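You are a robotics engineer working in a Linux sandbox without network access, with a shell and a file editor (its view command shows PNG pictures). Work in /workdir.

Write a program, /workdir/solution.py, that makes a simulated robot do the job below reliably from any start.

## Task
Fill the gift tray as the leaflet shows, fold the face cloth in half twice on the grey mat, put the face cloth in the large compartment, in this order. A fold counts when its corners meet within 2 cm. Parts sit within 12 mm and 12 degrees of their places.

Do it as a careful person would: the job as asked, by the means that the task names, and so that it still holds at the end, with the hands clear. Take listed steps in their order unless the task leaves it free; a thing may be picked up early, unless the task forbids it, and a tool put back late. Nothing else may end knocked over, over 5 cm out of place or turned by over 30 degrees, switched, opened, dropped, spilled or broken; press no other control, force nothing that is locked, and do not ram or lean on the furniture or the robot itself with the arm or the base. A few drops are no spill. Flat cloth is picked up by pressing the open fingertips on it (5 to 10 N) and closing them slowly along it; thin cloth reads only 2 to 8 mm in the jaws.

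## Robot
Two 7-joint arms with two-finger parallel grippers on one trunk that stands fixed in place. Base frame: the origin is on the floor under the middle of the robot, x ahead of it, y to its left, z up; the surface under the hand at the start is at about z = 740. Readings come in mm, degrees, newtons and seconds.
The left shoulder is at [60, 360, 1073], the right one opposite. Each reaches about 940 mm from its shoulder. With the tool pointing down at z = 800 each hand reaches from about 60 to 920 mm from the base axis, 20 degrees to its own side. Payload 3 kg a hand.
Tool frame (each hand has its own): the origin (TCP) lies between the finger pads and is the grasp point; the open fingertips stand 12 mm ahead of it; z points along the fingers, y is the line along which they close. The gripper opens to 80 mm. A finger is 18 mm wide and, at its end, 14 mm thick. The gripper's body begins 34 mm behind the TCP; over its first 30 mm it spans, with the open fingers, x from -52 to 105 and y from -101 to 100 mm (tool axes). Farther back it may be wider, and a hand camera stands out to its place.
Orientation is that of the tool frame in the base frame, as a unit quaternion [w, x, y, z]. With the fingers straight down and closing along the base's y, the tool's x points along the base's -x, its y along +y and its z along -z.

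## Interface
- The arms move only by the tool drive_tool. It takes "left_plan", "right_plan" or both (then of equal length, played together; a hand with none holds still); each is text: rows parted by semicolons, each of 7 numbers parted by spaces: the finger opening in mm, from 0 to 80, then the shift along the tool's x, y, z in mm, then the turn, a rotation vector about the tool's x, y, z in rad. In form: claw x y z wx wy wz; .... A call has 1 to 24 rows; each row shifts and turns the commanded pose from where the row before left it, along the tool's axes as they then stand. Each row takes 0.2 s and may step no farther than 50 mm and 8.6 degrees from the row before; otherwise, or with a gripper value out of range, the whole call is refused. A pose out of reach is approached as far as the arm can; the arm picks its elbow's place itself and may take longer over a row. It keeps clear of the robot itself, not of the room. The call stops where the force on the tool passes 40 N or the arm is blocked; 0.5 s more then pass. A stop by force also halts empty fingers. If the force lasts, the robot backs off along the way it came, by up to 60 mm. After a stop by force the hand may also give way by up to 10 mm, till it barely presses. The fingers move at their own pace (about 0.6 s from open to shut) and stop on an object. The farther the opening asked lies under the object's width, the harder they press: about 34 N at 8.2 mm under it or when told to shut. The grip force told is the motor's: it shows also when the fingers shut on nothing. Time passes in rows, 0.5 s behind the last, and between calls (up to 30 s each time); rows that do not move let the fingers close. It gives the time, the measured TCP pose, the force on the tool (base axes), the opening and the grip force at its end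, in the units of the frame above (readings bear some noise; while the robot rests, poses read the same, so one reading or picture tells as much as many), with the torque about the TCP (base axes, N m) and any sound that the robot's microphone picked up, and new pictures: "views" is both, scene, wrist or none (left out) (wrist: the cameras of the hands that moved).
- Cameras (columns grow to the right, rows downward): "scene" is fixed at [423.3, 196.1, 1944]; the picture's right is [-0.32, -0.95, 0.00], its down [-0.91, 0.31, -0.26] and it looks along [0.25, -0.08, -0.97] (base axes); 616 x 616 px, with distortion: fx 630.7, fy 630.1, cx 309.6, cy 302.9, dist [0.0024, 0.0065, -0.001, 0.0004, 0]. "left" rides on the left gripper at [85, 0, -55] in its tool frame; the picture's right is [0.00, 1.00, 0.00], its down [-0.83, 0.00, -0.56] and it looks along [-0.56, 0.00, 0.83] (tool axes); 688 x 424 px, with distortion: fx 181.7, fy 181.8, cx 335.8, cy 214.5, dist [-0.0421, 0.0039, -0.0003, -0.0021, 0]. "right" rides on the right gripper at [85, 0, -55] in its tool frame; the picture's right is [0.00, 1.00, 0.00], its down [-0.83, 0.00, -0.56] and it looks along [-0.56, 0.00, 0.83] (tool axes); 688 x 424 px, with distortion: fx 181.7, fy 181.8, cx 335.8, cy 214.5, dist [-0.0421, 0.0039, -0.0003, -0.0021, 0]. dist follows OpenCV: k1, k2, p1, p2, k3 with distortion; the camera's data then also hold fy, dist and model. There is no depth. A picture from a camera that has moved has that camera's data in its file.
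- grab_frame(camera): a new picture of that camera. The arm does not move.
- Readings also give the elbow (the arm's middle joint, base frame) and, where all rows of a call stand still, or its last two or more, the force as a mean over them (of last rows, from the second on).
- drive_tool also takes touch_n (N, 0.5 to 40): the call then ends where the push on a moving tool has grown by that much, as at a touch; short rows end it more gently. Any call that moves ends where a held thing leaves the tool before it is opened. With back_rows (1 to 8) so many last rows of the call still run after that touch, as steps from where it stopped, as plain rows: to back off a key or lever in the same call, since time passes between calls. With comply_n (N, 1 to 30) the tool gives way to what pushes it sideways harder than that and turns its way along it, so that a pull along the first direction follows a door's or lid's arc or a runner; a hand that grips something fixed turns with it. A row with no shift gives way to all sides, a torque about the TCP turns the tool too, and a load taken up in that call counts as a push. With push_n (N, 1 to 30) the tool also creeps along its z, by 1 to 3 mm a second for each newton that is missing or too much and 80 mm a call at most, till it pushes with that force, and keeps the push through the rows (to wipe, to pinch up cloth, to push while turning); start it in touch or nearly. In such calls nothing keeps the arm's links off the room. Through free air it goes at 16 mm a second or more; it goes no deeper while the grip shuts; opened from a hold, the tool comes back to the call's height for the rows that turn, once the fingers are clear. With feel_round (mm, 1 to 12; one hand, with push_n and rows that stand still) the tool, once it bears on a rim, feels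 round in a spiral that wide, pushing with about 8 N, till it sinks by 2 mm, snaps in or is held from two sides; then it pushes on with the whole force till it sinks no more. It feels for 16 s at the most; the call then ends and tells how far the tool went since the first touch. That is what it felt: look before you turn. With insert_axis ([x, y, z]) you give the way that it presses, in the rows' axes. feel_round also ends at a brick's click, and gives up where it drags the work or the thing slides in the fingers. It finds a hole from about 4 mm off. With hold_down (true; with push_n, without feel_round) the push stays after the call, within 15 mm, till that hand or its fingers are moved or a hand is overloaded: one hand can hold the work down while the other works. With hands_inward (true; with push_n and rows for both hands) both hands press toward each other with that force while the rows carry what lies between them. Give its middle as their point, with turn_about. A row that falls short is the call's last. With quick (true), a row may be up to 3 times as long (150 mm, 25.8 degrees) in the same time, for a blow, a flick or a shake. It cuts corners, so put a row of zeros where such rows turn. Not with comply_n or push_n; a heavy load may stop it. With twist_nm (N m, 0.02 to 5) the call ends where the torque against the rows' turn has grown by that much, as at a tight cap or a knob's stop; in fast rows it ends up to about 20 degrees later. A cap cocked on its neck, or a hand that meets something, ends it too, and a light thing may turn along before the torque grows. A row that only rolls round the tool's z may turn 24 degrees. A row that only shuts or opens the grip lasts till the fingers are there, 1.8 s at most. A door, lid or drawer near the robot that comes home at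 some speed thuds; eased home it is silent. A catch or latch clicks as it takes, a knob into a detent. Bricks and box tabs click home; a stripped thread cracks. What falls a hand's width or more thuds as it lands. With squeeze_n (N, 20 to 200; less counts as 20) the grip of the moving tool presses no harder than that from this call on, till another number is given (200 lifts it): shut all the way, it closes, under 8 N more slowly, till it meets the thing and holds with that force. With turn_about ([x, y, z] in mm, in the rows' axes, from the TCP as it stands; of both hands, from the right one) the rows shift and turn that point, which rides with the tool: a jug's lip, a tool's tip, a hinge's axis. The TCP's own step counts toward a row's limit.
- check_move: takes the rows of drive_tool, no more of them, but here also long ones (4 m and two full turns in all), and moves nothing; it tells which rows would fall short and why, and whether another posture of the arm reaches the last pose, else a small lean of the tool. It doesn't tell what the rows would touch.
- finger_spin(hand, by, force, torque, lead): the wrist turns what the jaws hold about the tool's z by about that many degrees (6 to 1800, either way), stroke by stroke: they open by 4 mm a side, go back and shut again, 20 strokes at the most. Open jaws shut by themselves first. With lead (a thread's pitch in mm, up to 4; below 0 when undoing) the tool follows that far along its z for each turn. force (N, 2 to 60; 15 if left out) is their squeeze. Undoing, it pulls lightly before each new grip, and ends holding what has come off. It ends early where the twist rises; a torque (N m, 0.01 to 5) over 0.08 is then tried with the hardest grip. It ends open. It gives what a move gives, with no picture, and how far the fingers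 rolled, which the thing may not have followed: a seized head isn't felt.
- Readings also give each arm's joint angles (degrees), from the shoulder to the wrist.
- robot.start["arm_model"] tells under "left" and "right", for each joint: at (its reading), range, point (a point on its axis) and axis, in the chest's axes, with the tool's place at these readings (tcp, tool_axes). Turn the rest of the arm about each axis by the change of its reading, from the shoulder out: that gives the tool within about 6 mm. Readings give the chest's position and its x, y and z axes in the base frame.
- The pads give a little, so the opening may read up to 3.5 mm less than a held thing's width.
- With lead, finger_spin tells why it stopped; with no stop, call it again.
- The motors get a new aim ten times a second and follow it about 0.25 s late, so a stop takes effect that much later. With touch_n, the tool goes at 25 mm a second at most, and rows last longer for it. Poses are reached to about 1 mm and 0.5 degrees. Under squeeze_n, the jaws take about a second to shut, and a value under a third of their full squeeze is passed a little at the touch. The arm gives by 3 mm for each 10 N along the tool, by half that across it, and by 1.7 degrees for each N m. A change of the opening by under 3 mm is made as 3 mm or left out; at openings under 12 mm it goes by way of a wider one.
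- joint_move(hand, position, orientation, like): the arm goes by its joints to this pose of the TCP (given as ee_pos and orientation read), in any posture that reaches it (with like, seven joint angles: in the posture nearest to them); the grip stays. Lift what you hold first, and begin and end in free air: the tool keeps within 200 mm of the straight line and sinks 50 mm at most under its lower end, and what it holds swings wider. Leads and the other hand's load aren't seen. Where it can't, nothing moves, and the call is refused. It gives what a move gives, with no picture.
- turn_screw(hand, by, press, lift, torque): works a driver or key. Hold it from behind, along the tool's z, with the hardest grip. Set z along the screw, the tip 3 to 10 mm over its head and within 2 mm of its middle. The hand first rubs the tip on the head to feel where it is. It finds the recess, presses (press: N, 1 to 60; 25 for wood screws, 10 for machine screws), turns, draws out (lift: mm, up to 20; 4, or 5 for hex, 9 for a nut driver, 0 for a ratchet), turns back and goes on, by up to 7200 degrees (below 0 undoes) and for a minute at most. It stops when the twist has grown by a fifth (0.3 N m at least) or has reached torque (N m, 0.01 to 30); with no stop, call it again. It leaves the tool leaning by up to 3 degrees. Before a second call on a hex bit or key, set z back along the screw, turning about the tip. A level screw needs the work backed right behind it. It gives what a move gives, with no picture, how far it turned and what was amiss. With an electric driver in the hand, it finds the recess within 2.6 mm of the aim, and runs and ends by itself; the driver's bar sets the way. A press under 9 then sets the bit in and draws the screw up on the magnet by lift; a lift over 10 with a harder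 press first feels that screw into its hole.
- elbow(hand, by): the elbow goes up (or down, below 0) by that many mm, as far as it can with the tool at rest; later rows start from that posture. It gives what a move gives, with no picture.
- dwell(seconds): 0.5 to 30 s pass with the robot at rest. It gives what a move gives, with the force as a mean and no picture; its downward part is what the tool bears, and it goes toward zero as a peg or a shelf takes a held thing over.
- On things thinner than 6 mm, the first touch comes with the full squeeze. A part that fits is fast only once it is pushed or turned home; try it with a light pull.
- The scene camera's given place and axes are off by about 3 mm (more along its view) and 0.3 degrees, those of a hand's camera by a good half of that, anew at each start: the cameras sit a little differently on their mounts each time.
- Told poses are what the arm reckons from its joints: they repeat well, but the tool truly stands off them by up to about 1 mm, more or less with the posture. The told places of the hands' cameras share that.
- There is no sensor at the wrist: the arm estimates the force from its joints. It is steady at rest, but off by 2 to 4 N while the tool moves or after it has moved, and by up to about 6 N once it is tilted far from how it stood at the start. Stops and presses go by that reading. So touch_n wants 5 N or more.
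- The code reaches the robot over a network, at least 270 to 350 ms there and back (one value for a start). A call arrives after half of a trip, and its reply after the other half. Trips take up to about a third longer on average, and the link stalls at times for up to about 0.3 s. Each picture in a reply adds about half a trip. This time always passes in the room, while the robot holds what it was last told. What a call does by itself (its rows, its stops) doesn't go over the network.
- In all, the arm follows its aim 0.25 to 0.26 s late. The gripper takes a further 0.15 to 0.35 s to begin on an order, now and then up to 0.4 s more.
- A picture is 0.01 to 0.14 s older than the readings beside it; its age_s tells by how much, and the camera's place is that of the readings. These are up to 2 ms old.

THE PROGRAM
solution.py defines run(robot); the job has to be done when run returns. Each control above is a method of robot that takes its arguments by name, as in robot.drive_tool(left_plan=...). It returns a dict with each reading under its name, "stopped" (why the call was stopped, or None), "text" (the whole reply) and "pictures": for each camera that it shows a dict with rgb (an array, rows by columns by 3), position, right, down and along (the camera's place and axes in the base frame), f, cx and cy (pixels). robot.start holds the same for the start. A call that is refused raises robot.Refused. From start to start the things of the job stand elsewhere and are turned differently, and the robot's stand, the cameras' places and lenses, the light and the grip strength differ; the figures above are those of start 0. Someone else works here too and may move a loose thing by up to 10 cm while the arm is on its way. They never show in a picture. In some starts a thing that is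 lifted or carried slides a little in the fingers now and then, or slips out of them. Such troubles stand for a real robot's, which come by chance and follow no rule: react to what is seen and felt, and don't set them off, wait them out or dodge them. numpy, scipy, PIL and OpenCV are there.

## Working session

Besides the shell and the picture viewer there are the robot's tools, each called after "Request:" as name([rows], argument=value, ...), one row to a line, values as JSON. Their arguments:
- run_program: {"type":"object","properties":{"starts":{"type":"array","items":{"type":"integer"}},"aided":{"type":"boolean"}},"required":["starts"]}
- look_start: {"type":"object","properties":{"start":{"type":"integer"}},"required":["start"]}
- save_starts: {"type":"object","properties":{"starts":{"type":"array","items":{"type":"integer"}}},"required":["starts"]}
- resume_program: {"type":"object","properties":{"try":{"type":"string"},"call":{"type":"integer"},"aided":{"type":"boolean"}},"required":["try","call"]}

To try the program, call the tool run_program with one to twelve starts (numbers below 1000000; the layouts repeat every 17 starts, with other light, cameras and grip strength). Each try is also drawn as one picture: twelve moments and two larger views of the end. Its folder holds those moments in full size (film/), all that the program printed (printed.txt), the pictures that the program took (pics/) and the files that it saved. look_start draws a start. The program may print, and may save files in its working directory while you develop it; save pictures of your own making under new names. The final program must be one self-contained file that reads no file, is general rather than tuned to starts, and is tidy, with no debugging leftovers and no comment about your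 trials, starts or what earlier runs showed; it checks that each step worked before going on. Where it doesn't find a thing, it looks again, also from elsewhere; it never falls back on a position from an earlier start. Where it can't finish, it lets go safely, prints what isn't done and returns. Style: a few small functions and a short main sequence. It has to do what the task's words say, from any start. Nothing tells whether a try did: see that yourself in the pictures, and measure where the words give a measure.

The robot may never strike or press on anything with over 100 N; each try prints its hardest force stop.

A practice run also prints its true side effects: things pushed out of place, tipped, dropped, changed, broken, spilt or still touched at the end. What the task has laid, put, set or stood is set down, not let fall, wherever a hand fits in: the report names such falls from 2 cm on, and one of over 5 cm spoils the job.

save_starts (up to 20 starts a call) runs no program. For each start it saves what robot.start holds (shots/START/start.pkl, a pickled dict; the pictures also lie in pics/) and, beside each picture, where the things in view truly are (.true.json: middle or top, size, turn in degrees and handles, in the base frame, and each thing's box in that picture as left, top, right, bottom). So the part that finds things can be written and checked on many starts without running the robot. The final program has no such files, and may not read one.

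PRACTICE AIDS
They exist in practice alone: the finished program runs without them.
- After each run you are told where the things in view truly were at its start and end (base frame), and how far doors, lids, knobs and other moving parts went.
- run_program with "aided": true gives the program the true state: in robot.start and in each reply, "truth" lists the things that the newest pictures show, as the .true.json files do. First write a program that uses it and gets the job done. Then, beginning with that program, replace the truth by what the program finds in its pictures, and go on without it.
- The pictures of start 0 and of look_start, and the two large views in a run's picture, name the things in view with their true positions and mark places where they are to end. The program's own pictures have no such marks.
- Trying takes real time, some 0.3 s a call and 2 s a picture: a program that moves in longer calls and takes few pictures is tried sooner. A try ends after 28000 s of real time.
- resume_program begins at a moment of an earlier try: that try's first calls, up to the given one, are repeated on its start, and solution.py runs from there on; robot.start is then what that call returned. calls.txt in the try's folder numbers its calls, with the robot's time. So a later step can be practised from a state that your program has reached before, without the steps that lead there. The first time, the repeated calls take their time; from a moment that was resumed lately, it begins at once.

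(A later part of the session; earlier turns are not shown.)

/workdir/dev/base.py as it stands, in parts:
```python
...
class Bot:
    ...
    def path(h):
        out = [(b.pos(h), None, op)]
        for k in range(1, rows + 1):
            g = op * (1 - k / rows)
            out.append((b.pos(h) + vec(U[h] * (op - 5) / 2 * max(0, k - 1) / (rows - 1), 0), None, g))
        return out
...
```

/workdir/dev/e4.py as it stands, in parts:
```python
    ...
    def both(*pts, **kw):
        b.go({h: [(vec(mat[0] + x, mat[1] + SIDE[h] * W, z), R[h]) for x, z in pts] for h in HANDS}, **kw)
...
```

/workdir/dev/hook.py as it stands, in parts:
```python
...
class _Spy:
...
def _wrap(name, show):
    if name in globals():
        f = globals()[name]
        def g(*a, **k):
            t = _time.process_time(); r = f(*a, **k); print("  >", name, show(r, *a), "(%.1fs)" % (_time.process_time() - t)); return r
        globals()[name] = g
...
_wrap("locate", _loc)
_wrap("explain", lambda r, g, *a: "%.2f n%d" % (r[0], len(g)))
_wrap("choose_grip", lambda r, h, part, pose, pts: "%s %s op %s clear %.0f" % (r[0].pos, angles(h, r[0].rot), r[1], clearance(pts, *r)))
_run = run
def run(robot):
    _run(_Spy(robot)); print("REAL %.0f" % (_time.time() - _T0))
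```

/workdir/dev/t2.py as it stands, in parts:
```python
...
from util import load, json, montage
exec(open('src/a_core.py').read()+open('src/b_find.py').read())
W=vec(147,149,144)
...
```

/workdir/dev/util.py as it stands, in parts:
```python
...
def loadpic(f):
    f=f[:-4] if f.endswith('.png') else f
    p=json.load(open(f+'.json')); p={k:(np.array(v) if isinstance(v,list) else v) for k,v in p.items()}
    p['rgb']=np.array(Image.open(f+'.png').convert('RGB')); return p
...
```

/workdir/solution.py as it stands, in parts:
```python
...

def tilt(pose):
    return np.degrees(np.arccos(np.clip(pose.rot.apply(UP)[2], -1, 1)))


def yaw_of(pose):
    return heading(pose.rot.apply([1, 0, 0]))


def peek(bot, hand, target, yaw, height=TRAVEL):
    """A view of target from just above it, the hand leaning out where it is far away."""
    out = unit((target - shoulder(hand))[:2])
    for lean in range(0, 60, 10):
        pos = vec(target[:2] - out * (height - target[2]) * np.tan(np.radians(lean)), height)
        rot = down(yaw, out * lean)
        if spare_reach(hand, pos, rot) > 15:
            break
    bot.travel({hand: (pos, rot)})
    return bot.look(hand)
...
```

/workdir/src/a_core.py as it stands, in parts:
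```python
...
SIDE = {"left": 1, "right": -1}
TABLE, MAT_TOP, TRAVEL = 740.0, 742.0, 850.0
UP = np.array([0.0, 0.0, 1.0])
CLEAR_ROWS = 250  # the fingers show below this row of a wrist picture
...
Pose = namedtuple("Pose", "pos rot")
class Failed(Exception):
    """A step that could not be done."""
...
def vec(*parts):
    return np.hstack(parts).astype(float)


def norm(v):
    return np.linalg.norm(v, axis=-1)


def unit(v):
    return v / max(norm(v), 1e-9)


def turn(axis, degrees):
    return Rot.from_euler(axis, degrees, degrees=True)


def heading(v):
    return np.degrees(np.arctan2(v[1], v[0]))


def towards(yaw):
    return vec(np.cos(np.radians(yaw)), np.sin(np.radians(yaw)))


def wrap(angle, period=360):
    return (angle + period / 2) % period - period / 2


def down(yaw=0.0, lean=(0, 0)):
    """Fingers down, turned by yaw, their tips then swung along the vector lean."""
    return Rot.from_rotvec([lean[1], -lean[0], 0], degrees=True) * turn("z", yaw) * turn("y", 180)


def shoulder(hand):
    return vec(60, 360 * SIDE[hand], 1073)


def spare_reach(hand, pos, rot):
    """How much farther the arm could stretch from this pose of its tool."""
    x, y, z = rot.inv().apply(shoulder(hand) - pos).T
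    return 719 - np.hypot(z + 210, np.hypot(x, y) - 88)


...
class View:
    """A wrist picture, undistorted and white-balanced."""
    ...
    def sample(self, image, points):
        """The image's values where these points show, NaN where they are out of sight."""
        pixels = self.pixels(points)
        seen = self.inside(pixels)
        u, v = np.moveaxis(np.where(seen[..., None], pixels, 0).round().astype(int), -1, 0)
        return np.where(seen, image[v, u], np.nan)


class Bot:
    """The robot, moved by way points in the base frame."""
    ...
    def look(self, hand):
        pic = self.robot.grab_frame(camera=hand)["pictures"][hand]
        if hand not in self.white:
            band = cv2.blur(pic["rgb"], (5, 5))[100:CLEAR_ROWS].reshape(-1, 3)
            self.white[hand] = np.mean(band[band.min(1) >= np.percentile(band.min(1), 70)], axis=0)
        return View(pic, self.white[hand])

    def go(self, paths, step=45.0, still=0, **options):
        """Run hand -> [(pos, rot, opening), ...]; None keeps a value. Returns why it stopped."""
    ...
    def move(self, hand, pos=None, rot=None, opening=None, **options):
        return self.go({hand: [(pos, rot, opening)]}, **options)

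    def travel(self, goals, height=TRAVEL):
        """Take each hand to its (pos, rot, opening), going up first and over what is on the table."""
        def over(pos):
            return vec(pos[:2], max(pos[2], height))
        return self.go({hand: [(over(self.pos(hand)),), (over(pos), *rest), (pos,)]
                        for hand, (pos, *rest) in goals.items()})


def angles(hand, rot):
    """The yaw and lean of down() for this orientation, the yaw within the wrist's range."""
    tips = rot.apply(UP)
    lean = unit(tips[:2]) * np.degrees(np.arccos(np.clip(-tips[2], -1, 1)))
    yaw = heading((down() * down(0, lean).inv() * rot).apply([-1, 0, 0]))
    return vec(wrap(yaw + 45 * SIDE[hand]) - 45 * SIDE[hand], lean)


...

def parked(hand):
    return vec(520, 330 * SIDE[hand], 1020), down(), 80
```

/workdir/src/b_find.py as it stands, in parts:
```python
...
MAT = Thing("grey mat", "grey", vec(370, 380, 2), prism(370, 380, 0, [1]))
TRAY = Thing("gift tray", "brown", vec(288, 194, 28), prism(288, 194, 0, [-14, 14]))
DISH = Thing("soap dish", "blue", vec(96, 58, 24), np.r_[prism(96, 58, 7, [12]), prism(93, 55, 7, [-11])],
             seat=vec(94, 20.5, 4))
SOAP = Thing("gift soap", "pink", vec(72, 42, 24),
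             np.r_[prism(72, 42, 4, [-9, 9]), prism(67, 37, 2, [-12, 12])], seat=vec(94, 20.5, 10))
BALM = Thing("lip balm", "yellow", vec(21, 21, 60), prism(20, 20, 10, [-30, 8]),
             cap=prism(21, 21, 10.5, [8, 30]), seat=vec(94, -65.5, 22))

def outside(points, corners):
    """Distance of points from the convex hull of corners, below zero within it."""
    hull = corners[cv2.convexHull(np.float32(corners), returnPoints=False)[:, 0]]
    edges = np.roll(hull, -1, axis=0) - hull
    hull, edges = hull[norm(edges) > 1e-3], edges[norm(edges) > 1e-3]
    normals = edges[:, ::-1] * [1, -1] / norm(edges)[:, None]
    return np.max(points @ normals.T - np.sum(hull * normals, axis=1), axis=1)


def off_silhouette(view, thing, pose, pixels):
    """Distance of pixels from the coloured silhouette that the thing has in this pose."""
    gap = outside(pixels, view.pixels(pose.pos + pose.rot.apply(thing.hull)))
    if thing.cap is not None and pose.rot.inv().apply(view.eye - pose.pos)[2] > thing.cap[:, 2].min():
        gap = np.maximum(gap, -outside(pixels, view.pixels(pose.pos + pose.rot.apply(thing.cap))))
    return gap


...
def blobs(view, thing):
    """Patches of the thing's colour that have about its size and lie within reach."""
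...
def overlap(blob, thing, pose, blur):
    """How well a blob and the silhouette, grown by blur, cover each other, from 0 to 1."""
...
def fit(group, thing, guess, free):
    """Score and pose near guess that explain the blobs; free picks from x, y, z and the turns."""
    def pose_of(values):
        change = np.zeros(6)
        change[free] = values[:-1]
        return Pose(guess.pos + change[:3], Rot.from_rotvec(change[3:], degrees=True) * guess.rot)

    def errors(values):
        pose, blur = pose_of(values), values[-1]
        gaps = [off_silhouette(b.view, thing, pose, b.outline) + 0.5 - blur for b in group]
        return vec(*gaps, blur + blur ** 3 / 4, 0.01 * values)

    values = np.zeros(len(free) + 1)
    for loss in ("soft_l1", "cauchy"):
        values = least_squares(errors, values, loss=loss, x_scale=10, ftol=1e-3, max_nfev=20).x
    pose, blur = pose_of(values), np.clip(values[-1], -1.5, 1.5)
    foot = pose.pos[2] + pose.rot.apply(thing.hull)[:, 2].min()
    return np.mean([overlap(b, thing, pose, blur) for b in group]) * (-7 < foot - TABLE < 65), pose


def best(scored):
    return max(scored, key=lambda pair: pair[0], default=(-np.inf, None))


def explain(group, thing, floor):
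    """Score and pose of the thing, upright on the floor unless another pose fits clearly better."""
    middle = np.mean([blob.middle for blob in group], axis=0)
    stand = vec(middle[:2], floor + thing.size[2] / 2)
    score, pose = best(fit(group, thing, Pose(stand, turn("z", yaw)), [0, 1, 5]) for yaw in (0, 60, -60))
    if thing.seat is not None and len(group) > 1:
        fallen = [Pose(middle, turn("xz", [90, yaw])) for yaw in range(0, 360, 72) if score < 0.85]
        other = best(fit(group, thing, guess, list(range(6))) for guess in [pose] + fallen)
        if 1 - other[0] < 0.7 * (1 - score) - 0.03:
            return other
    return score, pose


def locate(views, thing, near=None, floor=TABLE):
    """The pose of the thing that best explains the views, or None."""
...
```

View /tmp/a.png

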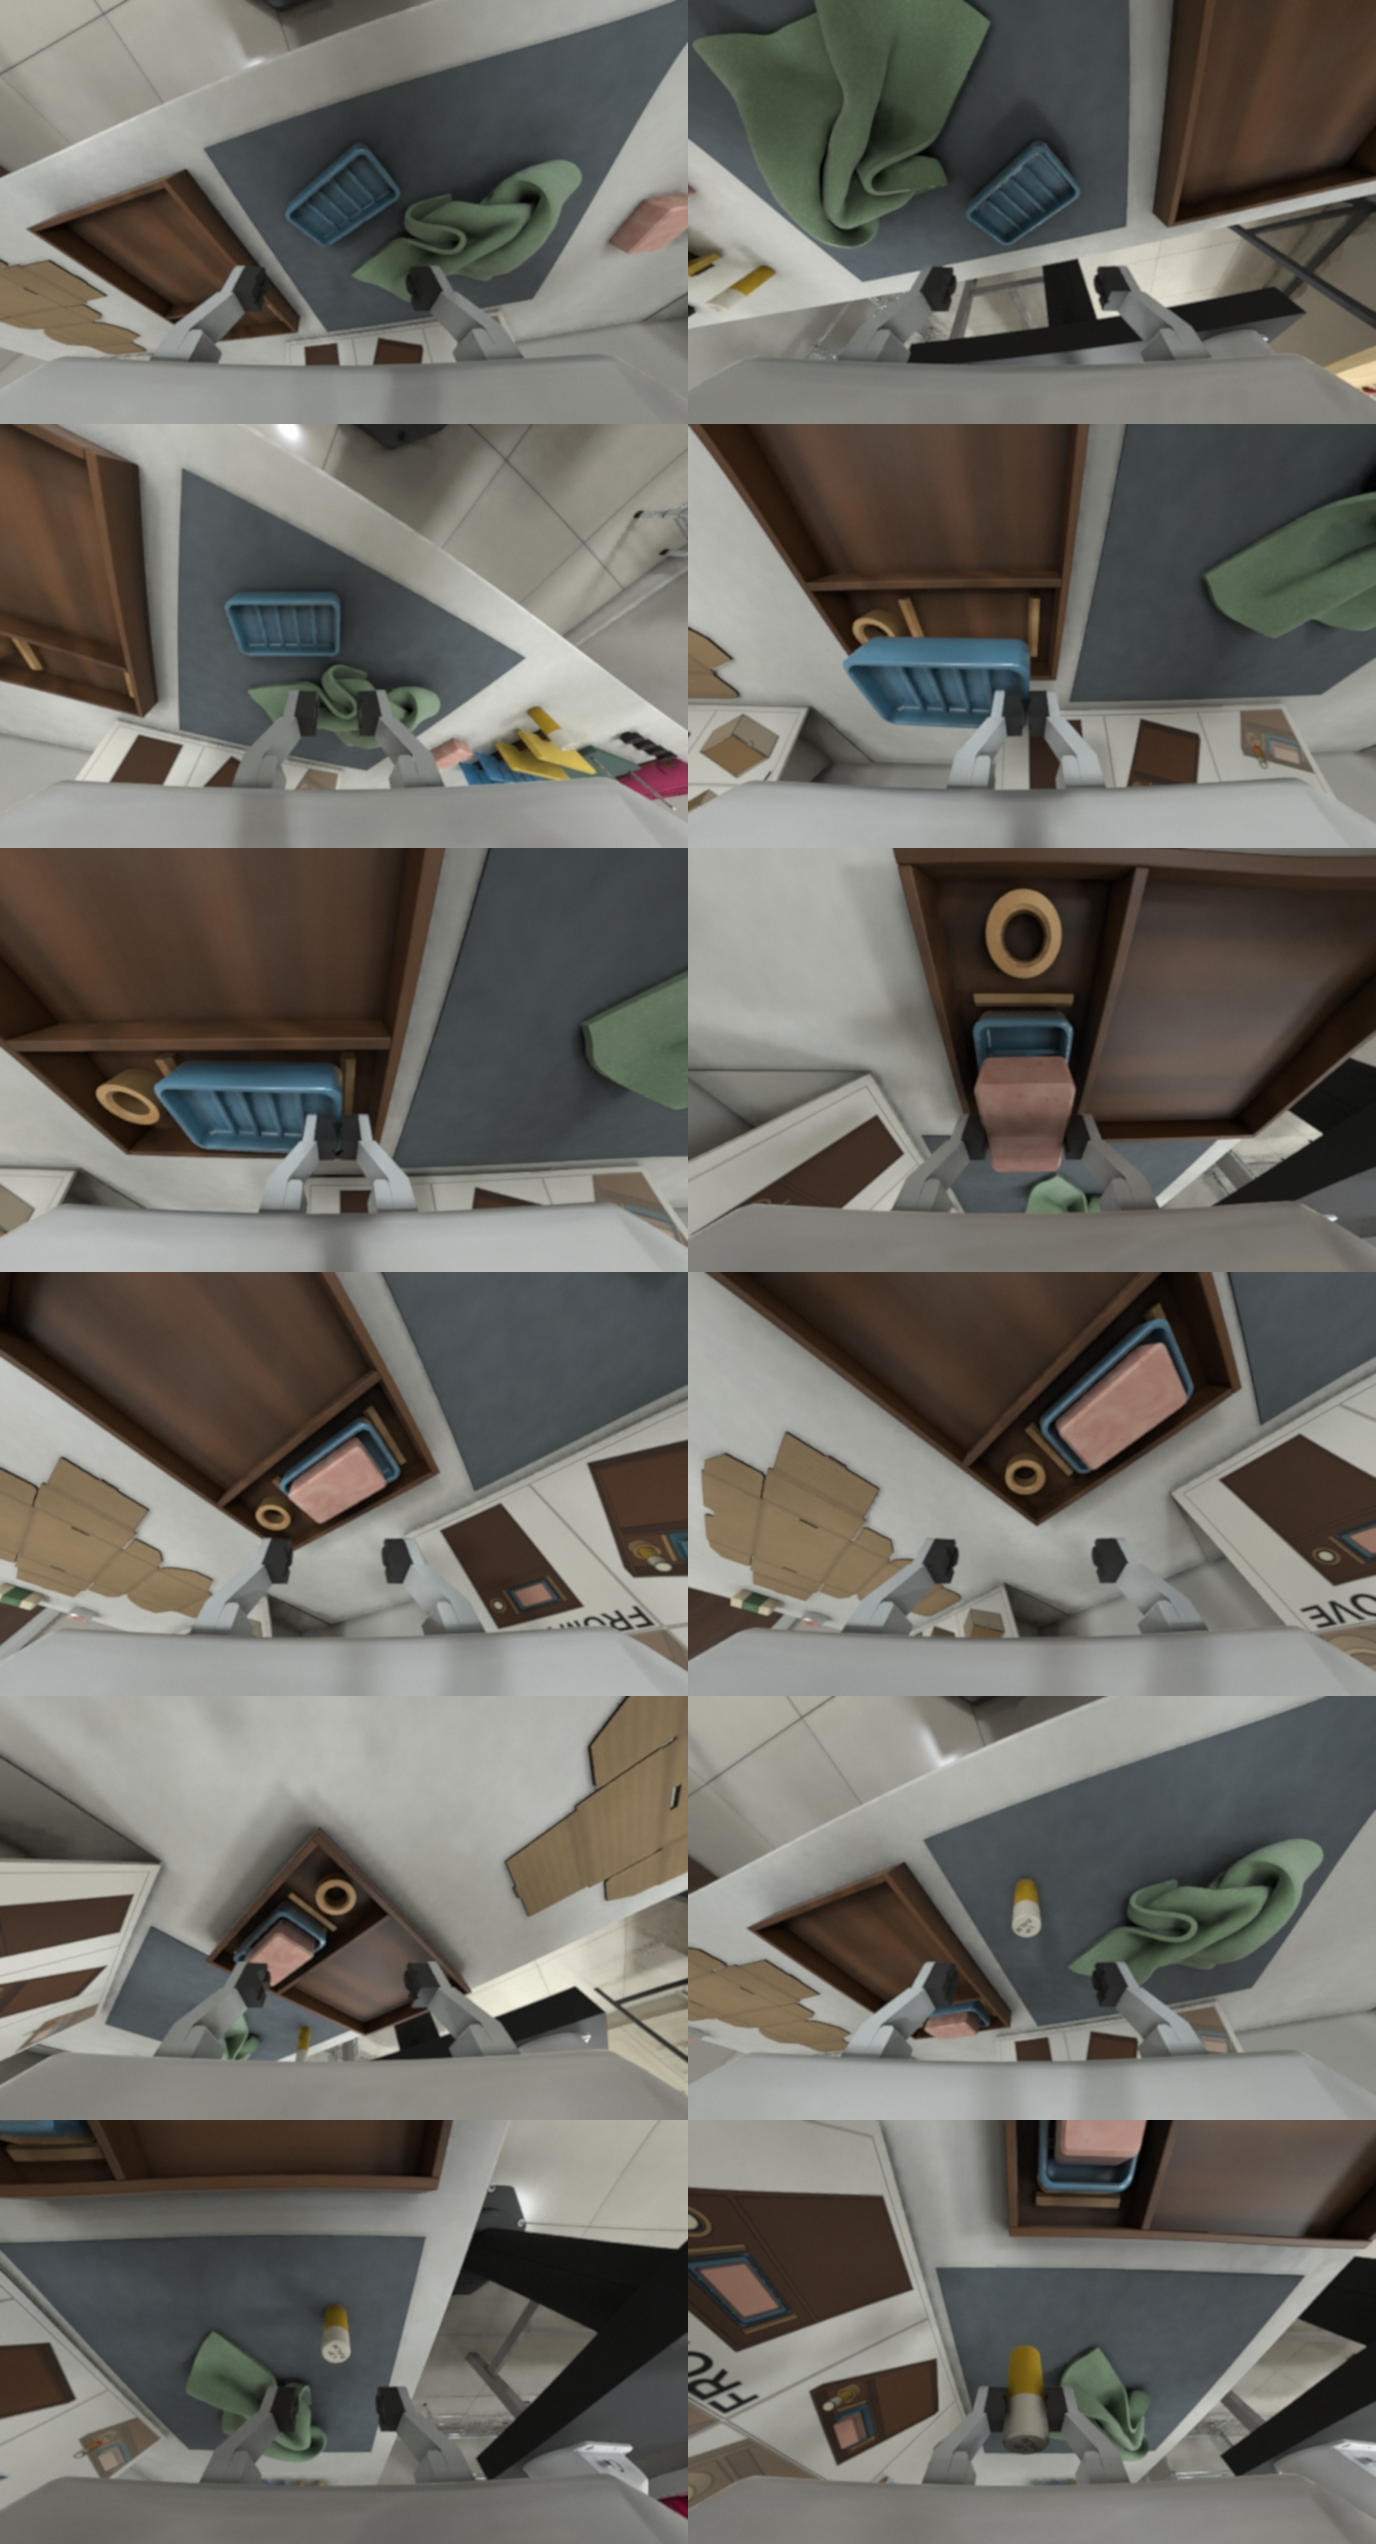

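```bash
cd /workdir && python3 - <<'E'
s=open('src/b_find.py').read()
s=s.replace("""        return vec(*gaps, blur + blur ** 3 / 4, 0.01 * values)
""","""        return vec(*gaps, blur + blur ** 3 / 4, 0.01 * values, [min(0, foot(thing, pose) - TABLE)] * 40)
""")
s=s.replace("""    foot = pose.pos[2] + pose.rot.apply(thing.hull)[:, 2].min()
    return np.mean([overlap(b, thing, pose, blur) for b in group]) * (-7 < foot - TABLE < 65), pose
""","""    rests = -4 < foot(thing, pose) - TABLE < 65
    return rests * np.mean([overlap(blob, thing, pose, blur) for blob in group]), pose
""")
s=s.replace('''def outside(points''','''def tilt(pose):
    return np.degrees(np.arccos(np.clip(pose.rot.apply(UP)[2], -1, 1)))


def yaw_of(pose):
    return heading(pose.rot.apply([1, 0, 0]))


def placed(pose, points):
    return pose.pos + pose.rot.apply(points)


def foot(thing, pose):
    return placed(pose, thing.hull)[:, 2].min()


def outside(points''')
s=s.replace("pose.pos + pose.rot.apply(thing.hull)","placed(pose, thing.hull)").replace("pose.pos + pose.rot.apply(thing.cap)","placed(pose, thing.cap)")
s=s.replace("seat=vec(94, 20.5, 10)","seat=vec(94, 20.5, 20)")
s=s.replace("""        if 1 - other[0] < 0.7 * (1 - score) - 0.03:
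            return other
""","""        if thing is not BALM and tilt(other[1]) > 90:
            other = other[0], Pose(other[1].pos, other[1].rot * turn("x", 180))
        differs = tilt(other[1]) > 6 or other[1].pos[2] > stand[2] + 3
        if differs and 1 - other[0] < 0.7 * (1 - score) - 0.02:
            return other
""")
open('src/b_find.py','w').write(s)
s=open('src/a_core.py').read()
a=s.index("    def travel("); b=s.index("def angles(")
s=s[:a]+'''    def reach(self, paths, **options):
        """Like go, but fails unless every hand gets to the end of its path."""
        stopped = self.go(paths, **options)
        if stopped or any(norm(self.pos(hand) - path[-1][0]) > 20 for hand, path in paths.items()):
            raise Failed(stopped or "a place was out of reach")

    def travel(self, goals):
        """Take each hand to its (pos, rot, opening), going up first and over what is on the table."""
        def over(pos):
            return vec(pos[:2], max(pos[2], TRAVEL))
        self.reach({hand: [(over(self.pos(hand)),), (over(pos), *rest), (pos,)]
                    for hand, (pos, *rest) in goals.items()})

    def park(self, *hands):
        goals = {hand: (vec(520, 330 * SIDE[hand], 1020), down(), 80) for hand in hands or SIDE}
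        if any(norm(self.pos(hand) - goal[0]) > 60 for hand, goal in goals.items()):
            self.travel(goals)


'''+s[b:s.index("def parked(")]
open('src/a_core.py','w').write(s)
E
cat > src/c_parts.py <<'E'
def survey(bot, hand, round_=0):
    """Two views of this hand's side of the table, from other places in each round."""
    x, shift = ((560, 0), (660, 40), (500, -60))[round_ % 3]
    bot.park(*set(SIDE) - {hand})
    views = []
    for y in (330, 170):
        bot.travel({hand: (vec(x, SIDE[hand] * (y + shift), 1040), down(0, (5, 0)), 80)})
        views.append(bot.look(hand))
    return views


def close_views(bot, hand, target):
    """Two views from just above; the right hand's face each other, which cancels its camera's offset."""
    out = unit((target - shoulder(hand))[:2])
    bot.park(*set(SIDE) - {hand})
    views = []
    for yaw in sorted(heading(out) + np.array((-50, 130) if hand == "right" else (35, -45)),
                      key=lambda yaw: abs(yaw - angles(hand, bot.rot(hand))[0])):
        for lean in range(0, 60, 10):
            pos = vec(target[:2] - out * (TRAVEL - target[2]) * np.tan(np.radians(lean)), TRAVEL)
            rot = down(yaw, out * lean)
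            if spare_reach(hand, pos, rot) > 15:
                break
        bot.travel({hand: (pos, rot, 80)})
        views.append(bot.look(hand))
    return views


def find_fixture(bot, thing):
    """Pose of the mat or the tray, its x pointing away from the robot, and the views it was seen in."""
    for round_ in range(3):
        views = survey(bot, "right", round_)
        pose = locate(views, thing)
        if pose:
            return Pose(pose.pos, turn("z", wrap(yaw_of(pose), 180))), views
    raise Failed(f"the {thing.name} was not found")


def grid(xs, ys):
    return np.stack(np.meshgrid(xs, ys, indexing="ij"), -1)


def raised(points, z):
    return np.insert(np.asarray(points, float), 2, z, axis=-1)


def seat(tray, part):
    return Pose(placed(tray, part.seat), tray.rot * turn("z", 90))


def ring_shift(view, tray):
    """How far the balm's ring lies from where this pose of the tray has it."""
    steps = np.arange(-34, 34.1, 0.25)
    cells = grid(steps, steps)
    pixels = view.pixels(raised(seat(tray, BALM).pos[:2] + cells, TABLE + 22))
    image = cv2.remap(view.rgb[..., 1], np.float32(pixels), None, cv2.INTER_LINEAR)
    radius = norm(cells[48:-48, 48:-48])
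    match = cv2.matchTemplate(image, np.float32((radius > 12.5) & (radius < 18.5)), cv2.TM_CCOEFF_NORMED,
                              mask=np.uint8(radius < 22))
    if not match.max() > 0.6:
        raise Failed("the gift tray has moved")
    return vec(cells[88:-88, 88:-88].reshape(-1, 2)[match.argmax()], 0)


def find_tray(bot):
    tray, views = find_fixture(bot, TRAY)
    shifts = [ring_shift(view, tray) for view in close_views(bot, "right", seat(tray, BALM).pos)]
    return Pose(tray.pos + np.mean(shifts, axis=0), tray.rot), views


# ---------------------------------------------------------------- gripping parts

def obstacles(views, mat, tray, part, pose):
    """Points on the leaflets at the back, the tray's walls and all coloured things but the part."""
    cells = grid(np.arange(400, 1050, 5), np.arange(-550, 700, 5)).reshape(-1, 2)
    x, y = (cells - mat.pos[:2]).T
    points = [raised(cells, TABLE + (x - 195) * 1.37)[(x > 195) & ((abs(y + 95) < 230) | (y > 470))][::3]]
    x, y, _ = tray.rot.inv().apply(raised(cells, 0) - tray.pos).T
    walls = (abs(x) < 145) & (abs(y) < 98) & ((abs(x) > 138) | (abs(y) > 91) | (abs(x - 47) < 4))
    points.append(raised(cells[walls], TABLE + TRAY.size[2]))
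    cells = cells[outside(cells, placed(pose, part.hull)[:, :2]) > 12]
    masks = [cv2.dilate(sum(map(view.mask, ("blue", "pink", "yellow", "green"))), None) for view in views]
    for z in TABLE + np.arange(8, 65, 7):
        votes = np.array([view.sample(mask, raised(cells, z)) for view, mask in zip(views, masks)])
        cells = cells[(np.sum(votes > 0, axis=0) > 1) & (np.sum(votes == 0, axis=0) == 0)]
        points.append(raised(cells, z))
    balm = part is not BALM and locate(views, BALM)
    return np.vstack(points + ([placed(balm, np.r_[BALM.hull, BALM.cap])] if balm else []))


def clearance(points, grip, opening):
    """Least distance of the fingers, the hand and its camera from these points and from the table."""
    gap = opening / 2
    boxes = np.array([[(-9, gap, -10), (9, gap + 15, 12)], [(-11, gap, -34), (11, gap + 27, -10)],
                      [(-30, 0, -230), (30, 101, -34)], [(-52, 0, -230), (102, 25, -40)]])
    local = grip.rot.inv().apply(points - grip.pos)
    local[:, 1] = abs(local[:, 1])
    beyond = np.maximum(boxes[:, :1] - local, local - boxes[:, 1:]).max(axis=2)
    corners = np.array([corner for box in boxes[1:] for corner in product(*box.T)])
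    return min(beyond.min(initial=99), placed(grip, corners)[:, 2].min() - TABLE + 8)


def grips(part, pose):
    """(cost, tool pose, opening) of the ways to take a part across its width."""
    along = pose.rot.apply(UP if part is BALM else [1, 0, 0])
    standing = abs(along[2]) > 0.85
    across = heading(along) if part is BALM else heading(pose.rot.apply([0, 1, 0])) - 90
    yaws = range(0, 360, 15) if part is BALM and tilt(pose) < 5 else (across, across + 180)
    shifts = [12] if part is BALM else [np.sign(along[2]) * 26] if standing else (0, 12, -12, 24, -24)
    for yaw, lean, shift, room in product(yaws, range(-50, 51, 10), shifts, (20, 12)):
        pos = pose.pos + along * shift + UP * (0 if standing else 6)
        cost = abs(lean) / 10 + abs(shift) / 12 + (room < 20) * 5
        yield cost, Pose(pos, down(yaw, towards(yaw) * lean)), part.size[1] + room


def righted(part, pose, grip):
    """The tool's pose that stands the gripped part upright with its foot at the origin."""
    closing, top = grip.rot.apply([0, 1, 0]), pose.rot.apply(UP)
    swing = Rot.from_rotvec(closing * np.arctan2(np.cross(top, UP) @ closing, top[2]))
    return Pose(swing.apply(grip.pos - pose.pos) + UP * part.size[2] / 2, swing * grip.rot)


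def choose_grip(hand, part, pose, points):
    points = points[norm((points - pose.pos)[:, :2]) < 170]
    scored = []
    for cost, grip, opening in grips(part, pose):
        end = righted(part, pose, grip)
        if spare_reach(hand, *grip) > 3 and norm(angles(hand, end.rot)[1:]) < 53:
            room = min(clearance(points, grip, opening), 12,
                       clearance(points[:0], Pose(end.pos + UP * MAT_TOP, end.rot), opening))
            twist = angles(hand, grip.rot)[0] - heading(grip.pos - shoulder(hand)) + 20 * SIDE[hand]
            scored.append((room - cost - (twist / 90) ** 2, (grip, opening)))
    if not scored:
        raise Failed(f"the {part.name} is out of reach")
    return best(scored)[1]


def route(points, mat, part, pose, grip, goal, lifts):
    """Way points from the grip to above the goal, as low and as short as the things around allow."""
    def room(pos):
        near = points[norm((points - pos)[:, :2]) < 140] - pos + grip.pos
        beside = np.max(abs(pose.rot.inv().apply(near - pose.pos)) - part.size / 2, axis=1)
        return min(clearance(near, grip, part.size[1]), beside.min(initial=99))

    start, goal = grip.pos[:2], goal[:2]
    vias = mat.pos[:2] + grid(np.arange(-150, 151, 50), np.arange(-300, 301, 60)).reshape(-1, 2)
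    vias = [(start + goal) / 2] + sorted(vias, key=lambda via: norm(via - start) + norm(via - goal))[:40]
    for lift in lifts:
        for via in vias:
            way = raised([start, via, goal], grip.pos[2] + lift)
            enough = np.clip(room(way[0]) - 1, 2, 10)
            if all(room(pos) > enough for pos in np.linspace(way[:-1], way[1:], 14).reshape(-1, 3)):
                return way
    return raised([start, start - vec(60, 0), goal], TRAVEL)


def free_spot(points, mat):
    """A clear place on the mat that both arms reach."""
    spots = raised(mat.pos[:2] + grid(np.arange(-140, 60, 10), np.arange(-130, 131, 10)).reshape(-1, 2), MAT_TOP)
    reach = np.min([spare_reach(hand, spots, down()) for hand in SIDE], axis=0)
    room = cKDTree(points[:, :2]).query(spots[:, :2])[0]
    return spots[np.argmax(np.minimum(room, 100) + 3 * np.minimum(reach, 40) + 0.2 * spots[:, 0])]


def pick(bot, hand, part, pose, grip, opening, width):
    """Take the part, if it still lies where it was seen, and check the hold."""
    bot.travel({hand: (vec(grip.pos[:2], TRAVEL), grip.rot, opening)})
    if not any(overlap(blob, part, pose, 0) > (0.45 if part is BALM else 0.7) for blob in blobs(bot.look(hand), part)):
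        raise Failed(f"the {part.name} has moved")
    bot.move(hand, grip.pos + UP * 36, step=25)
    bot.move(hand, grip.pos, step=4, touch_n=8)
    if norm(bot.pos(hand) - grip.pos) > 9:
        raise Failed(f"the hand did not get to the {part.name}")
    bot.move(hand, opening=0, still=2)
    if not max(width - 6, 1) < bot.width(hand) < width + 5:
        raise Failed(f"the {part.name} is not in the fingers")


def carry(bot, hand, way, rot):
    bot.reach({hand: [(way[0],), (way[1],), (way[2], rot)]}, step=25)
    if bot.width(hand) < 1:
        raise Failed("the part slipped out of the fingers")


def set_down(bot, hand, pos, gap):
    """Lower what is held, slowly over the last gap, until it bears. Returns the height left."""
    if bot.pos(hand)[2] > pos[2] + gap + 10:
        bot.move(hand, pos + UP * gap, step=15)
    bot.move(hand, pos - UP * 4, step=2.5, touch_n=6)
    return bot.pos(hand)[2] - pos[2]


def let_go(bot, hand, room=14):
    bot.move(hand, opening=min(80, max(bot.width(hand) + room, bot.grip[hand])), still=1)
    bot.move(hand, vec(bot.pos(hand)[:2], max(bot.pos(hand)[2], TRAVEL)), step=25)


def free_hands(bot):
    """Put down whatever is still held and raise the hands."""
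    for hand in SIDE:
        if bot.grip[hand] == 0 and bot.width(hand) > 1:
            bot.move(hand, vec(bot.pos(hand)[:2], TABLE + 18), step=5, touch_n=6)
        if bot.grip[hand] == 0 or bot.pos(hand)[2] < TRAVEL - 10:
            let_go(bot, hand)


def bring_to_mat(bot, hand, part, pose, points, mat):
    """Stand the part upright where the right hand can take it."""
    grip, opening = choose_grip(hand, part, pose, points)
    spot, end = free_spot(points, mat), righted(part, pose, grip)
    way = route(points, mat, part, pose, grip, spot + end.pos, (16, 40, 78) if tilt(pose) < 10 else (90,))
    pick(bot, hand, part, pose, grip, opening, part.size[1])
    carry(bot, hand, way, end.rot)
    set_down(bot, hand, spot + end.pos, 20)
    let_go(bot, hand)
    return spot


# ---------------------------------------------------------------- filling the tray

def hold(part, pose, aside=0):
    """The tool's pose for putting a part in: no finger fits beside the dish, so it goes by an end wall."""
    if part is DISH:
        return Pose(placed(pose, vec(46 + aside, 0, 9.5)), pose.rot * down(-90))
    return Pose(placed(pose, vec(0, 0, 10)), pose.rot * down())


def hang(view, part, pose):
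    """How far the held part has slid down from this pose."""
    score, seen = best(fit([blob], part, pose, [2]) for blob in blobs(view, part))
    return pose.pos[2] - seen.pos[2] if score > 0.6 else 0


def put_in_tray(bot, part, pose, points, mat, tray):
    hand, goal = "right", seat(tray, part)
    pose = Pose(pose.pos, turn("z", 90 if part is BALM else wrap(yaw_of(pose) - 120, 180) + 120))
    opening, width = (20, 4) if part is DISH else (part.size[1] + 22, part.size[1])
    grip, end = hold(part, pose, opening / 2 - 3), hold(part, goal)
    way = route(points, mat, part, pose, grip, placed(end, vec(-30, 0, 0)), (56, 78))
    pick(bot, hand, part, pose, grip, opening, width)
    carry(bot, hand, way, end.rot)
    view = bot.look(hand)
    ring_shift(view, tray)
    target = end.pos + UP * hang(view, part, Pose(goal.pos + bot.pos(hand) - end.pos, goal.rot))
    bot.reach({hand: [(vec(target[:2], way[2][2]), end.rot)]}, step=15)
    if set_down(bot, hand, target, 24) > 2.5:
        bot.move(hand, push_n=10, feel_round=4, still=8)
    if bot.pos(hand)[2] > target[2] + 9:
        bot.reach({hand: [(vec(target[:2], way[2][2]),)]}, step=15)
        carry(bot, hand, way[::-1], grip.rot)
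        raise Failed(f"the {part.name} did not go in")
    let_go(bot, hand, 10)
    return goal.pos


def seated(part, pose, tray):
    goal = seat(tray, part)
    turned = 0 if part is BALM else abs(wrap(yaw_of(pose) - yaw_of(goal), 180))
    return norm(pose.pos - goal.pos) < 8 and turned < 7 and tilt(pose) < 10


def floor_under(pos, part, mat, tray):
    goal = seat(tray, part).pos
    if norm((pos - goal)[:2]) < 20:
        return goal[2] - part.size[2] / 2
    for base, thing, z in ((tray, TRAY, TABLE + 6), (mat, MAT, MAT_TOP)):
        if outside(pos[None, :2], placed(base, thing.hull)[:, :2]) < 0:
            return z
    return TABLE


def search(bot, part, round_):
    for hand in SIDE:
        views = survey(bot, hand, round_)
        pose = locate(views, part)
        if pose:
            return pose.pos, views
    raise Failed(f"the {part.name} was not found")


def fill(bot, part, mat):
    """Bring one part to its place in the tray, by way of the mat, as no one arm reaches both."""
    tray = near = None
    for attempt in range(14):
        try:
            if near is None:
                tray, right_views = find_tray(bot)
                near, views = search(bot, part, attempt)
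            hand = "right" if spare_reach("right", near, down()) > 25 and near[1] < mat.pos[1] + 150 else "left"
            close = close_views(bot, hand, near)
            pose = locate(close, part, near, floor_under(near, part, mat, tray))
            if not pose:
                raise Failed(f"the {part.name} is not where it was expected")
            if seated(part, pose, tray):
                return
            points = obstacles(close + (right_views if hand == "right" else views), mat, tray, part, pose)
            room = np.min(norm((points - pose.pos)[:, :2]))
            if hand == "right" and tilt(pose) < 5 and foot(part, pose) < TABLE + 5 and room > 55:
                near = put_in_tray(bot, part, pose, points, mat, tray)
            else:
                near = bring_to_mat(bot, hand, part, pose, points, mat)
        except Failed as reason:
            print(f"Looking again: {reason}")
            free_hands(bot)
            near = None
    raise Failed(f"the {part.name} is not in its place")


E
cat > dev/m_parts.py <<'E'
def run(robot):
    bot = Bot(robot)
    mat, _ = find_fixture(bot, MAT)
    for part in (DISH, SOAP, BALM):
        fill(bot, part, mat)
    for hand, other in (("right", "left"), ("left", "right")):
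        bot.park(other)
        bot.travel({hand: (vec(mat.pos[0] + 30, mat.pos[1] + SIDE[hand] * 70, 960), down(0, (-5, 0)), 80)})
        bot.look(hand)
E
cat >> dev/hook.py <<'E'
_wrap("ring_shift", lambda r, v, tray: "%s ERR %s" % (r, tray.pos + r - TRUTH["gift tray"]["centre"] if TRUTH else ""))
_wrap("route", lambda r, *a: str(r.round().tolist()))
_wrap("hang", lambda r, *a: "%.1f" % r)
_wrap("set_down", lambda r, *a: "%.1f" % r)
E
cat src/a_core.py src/b_find.py src/c_parts.py dev/m_parts.py dev/hook.py > solution.py
cat > dev/off.py <<'E'
import sys,time,glob; sys.path.insert(0,'/workdir/dev')
from util import load, json, montage, loadpic
exec(''.join(open(f).read() for f in sorted(glob.glob('/workdir/src/*.py'))))
np.set_printoptions(precision=1,suppress=True,linewidth=200)
def rundir(run): return glob.glob('/workdir/runs/%s'%run)[0]
def white(pic):
    band = cv2.blur(pic["rgb"], (5, 5))[100:CLEAR_ROWS].reshape(-1, 3)
    return np.mean(band[band.min(1) >= np.percentile(band.min(1), 70)], axis=0)
def view(run,n):
    f=glob.glob(rundir(run)+'/pics/%03d_[lr]*.png'%n)[0]; cam=f.split('_')[-1]
    first=sorted(glob.glob(rundir(run)+'/pics/*_'+cam))[1]
    return View(loadpic(f),white(loadpic(first)))
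def show(v): return (np.clip(v.rgb*.65,0,1)*255).astype(np.uint8)
E
cat > /tmp/t.py <<'E'
exec(open('/workdir/dev/off.py').read())
tray=Pose(vec(675,-225,754),turn('z',0)); mat=Pose(vec(705,90,741),turn('z',0))
for n in (40,44,77,81,113,116,131,139,143,209,217,249,252):
    t=time.time()
    try: print(n,ring_shift(view('017_start0',n),tray),time.time()-t)
    except Failed as e: print(n,e)
V=[view('017_start0',n) for n in (10,12,15,18)]
for part in (DISH,SOAP,BALM):
    t=time.time()
    pose=locate(V[:2],part); pts=obstacles(V,mat,tray,part,pose); g,o=choose_grip('left',part,pose,pts); sp=free_spot(pts,mat)
    print(len(pts),g.pos,angles('left',g.rot),sp,route(pts,mat,part,pose,g,sp,(16,40,78)).tolist(),time.time()-t)
E
python3 /tmp/t.py
```

```text
40 the gift tray has moved
44 [-1.2 -1.2  0. ] 0.056969404220581055
77 the gift tray has moved
81 [-1.2 -1.2  0. ] 0.05381417274475098
113 the gift tray has moved
116 [-1.2 -1.   0. ] 0.04190564155578613
131 the gift tray has moved
139 the gift tray has moved
143 [-1.2 -1.   0. ] 0.04057645797729492
209 [-1.8 -0.5  0. ] 0.03960585594177246
217 the gift tray has moved
249 [-0.8  0.5  0. ] 0.039806365966796875
252 [-1.5 -0.8  0. ] 0.039122581481933594
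14294 [870.6 422.9 758. ] [-57.7  10.7 -16.9] [585. -30. 742.] [[870.6112938484491, 422.85232660614366, 836.0], [727.8056469242246, 196.42616330307183, 836.0], [585.0, -30.0, 836.0]] 0.4782998561859131
14981 [756.7 360.  758. ] [ -3.2 -20.    1.1] [585. -30. 742.] [[756.6557049424333, 359.98606367254297, 798.0], [555.0, 270.0, 798.0], [585.0, -30.0, 798.0]] 0.6061551570892334
15438 [580.3 404.5 782. ] [-15.   0.  -0.] [585. -30. 742.] [[580.2826585008594, 404.47841397520557, 798.0], [555.0, 210.0, 798.0], [585.0, -30.0, 798.0]] 0.44695425033569336
```

```bash
cd /workdir && python3 - <<'E'
s=open('src/c_parts.py').read()
s=s.replace('''    if not match.max() > 0.6:
        raise Failed("the gift tray has moved")
    return vec(cells[88:-88, 88:-88].reshape(-1, 2)[match.argmax()], 0)
''','''    match = np.nan_to_num(match, posinf=0)
    print("match", match.max())
    return vec(cells[88:-88, 88:-88].reshape(-1, 2)[match.argmax()], 0) if match.max() > 0.5 else None
''')
s=s.replace('''    return Pose(tray.pos + np.mean(shifts''','''    if any(shift is None for shift in shifts) or norm(shifts[0] - shifts[1]) > 14:
        raise Failed("the ring of the gift tray was not seen")
    return Pose(tray.pos + np.mean(shifts''')
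s=s.replace('''has it."""
    steps''','''has it; None if it is not seen."""
    steps''')
a=s.index("def put_in_tray("); b=s.index("def seated(")
s=s[:a]+'''def insert(bot, part, tray):
    """Lower the held part into its seat; False if the tray has moved or the part does not go in."""
    hand, goal = "right", seat(tray, part)
    end, view = hold(part, goal), bot.look(hand)
    shift = ring_shift(view, tray)
    if shift is None or norm(shift) > 8:
        return False
    target = end.pos + UP * hang(view, part, Pose(goal.pos + bot.pos(hand) - end.pos, goal.rot))
    bot.reach({hand: [(vec(target[:2], bot.pos(hand)[2]), end.rot)]}, step=15)
    if set_down(bot, hand, target, 24) > 2.5:
        bot.move(hand, push_n=10, feel_round=4, still=8)
        print(bot.state["text"][:200])
    return bot.pos(hand)[2] < target[2] + (9 if part is BALM else 18)


def put_in_tray(bot, part, pose, points, mat, tray):
    hand, goal = "right", seat(tray, part)
    pose = Pose(pose.pos, turn("z", 90 if part is BALM else wrap(yaw_of(pose) - 120, 180) + 120))
    opening, width = (20, 4) if part is DISH else (part.size[1] + 22, part.size[1])
    grip, end = hold(part, pose, opening / 2 - 3), hold(part, goal)
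    way = route(points, mat, part, pose, grip, placed(end, vec(-30, 0, 0)), (56, 78))
    pick(bot, hand, part, pose, grip, opening, width)
    carry(bot, hand, way, end.rot)
    if not insert(bot, part, tray):
        bot.reach({hand: [(vec(bot.pos(hand)[:2], way[2][2]),)]}, step=15)
        carry(bot, hand, way[::-1], grip.rot)
        raise Failed(f"the {part.name} did not go in")
    let_go(bot, hand, 10)
    return goal.pos


'''+s[b:]
open('src/c_parts.py','w').write(s)
s=open('dev/hook.py').read()
s=s.replace('''["centre"] if TRUTH else''','''["centre"] if TRUTH and r is not None else''')
s=s.replace('''_wrap("explain"''','''#_wrap("explain"''')
s=s.replace('''    _run(_Spy(robot)); print("REAL %.0f" % (_time.time() - _T0))''','''    import contextlib, traceback
    with open("log.txt", "w", buffering=1) as f, contextlib.redirect_stdout(f):
        try: _run(_Spy(robot))
        except Exception: print("CRASH", traceback.format_exc()[-600:])
    print("".join(l[:130].rstrip() + "\\n" for l in open("log.txt") if l[0].isupper()) + "REAL %.0f" % (_time.time() - _T0))''')
open('dev/hook.py','w').write(s)
E
cat src/a_core.py src/b_find.py src/c_parts.py dev/m_parts.py dev/hook.py > solution.py; python3 /tmp/t.py | head -30
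```

```text
match 0.35578027
40 None 0.07573246955871582
match 0.8690936
44 [-1.2 -1.2  0. ] 0.058289527893066406
match 0.34740275
77 None 0.05061602592468262
match 0.8713278
81 [-1.2 -1.2  0. ] 0.05069136619567871
match 0.36250445
113 None 0.04567074775695801
match 0.8719587
116 [-1.2 -1.   0. ] 0.04449152946472168
match 0.5704978
131 [-0.5  0.   0. ] 0.044780731201171875
match 0.35067114
139 None 0.04451727867126465
match 0.8697197
143 [-1.2 -1.   0. ] 0.04457688331604004
match 0.8690968
209 [-1.8 -0.5  0. ] 0.04416942596435547
match 0.3660286
217 None 0.045453786849975586
match 0.8042913
249 [-0.8  0.5  0. ] 0.04505753517150879
match 0.86000025
252 [-1.5 -0.8  0. ] 0.04676032066345215
14294 [870.6 422.9 758. ] [-57.7  10.7 -16.9] [585. -30. 742.] [[870.6112938484491, 422.85232660614366, 836.0], [727.8056469242246, 196.42616330307183, 836.0], [585.0, -30.0, 836.0]] 0.5068628787994385
14981 [756.7 360.  758. ] [ -3.2 -20.    1.1] [585. -30. 742.] [[756.6557049424333, 359.98606367254297, 798.0], [555.0, 270.0, 798.0], [585.0, -30.0, 798.0]] 0.665989875793457
15438 [580.3 404.5 782. ] [-15.   0.  -0.] [585. -30. 742.] [[580.2826585008594, 404.47841397520557, 798.0], [555.0, 210.0, 798.0], [585.0, -30.0, 798.0]] 0.6034202575683594
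```

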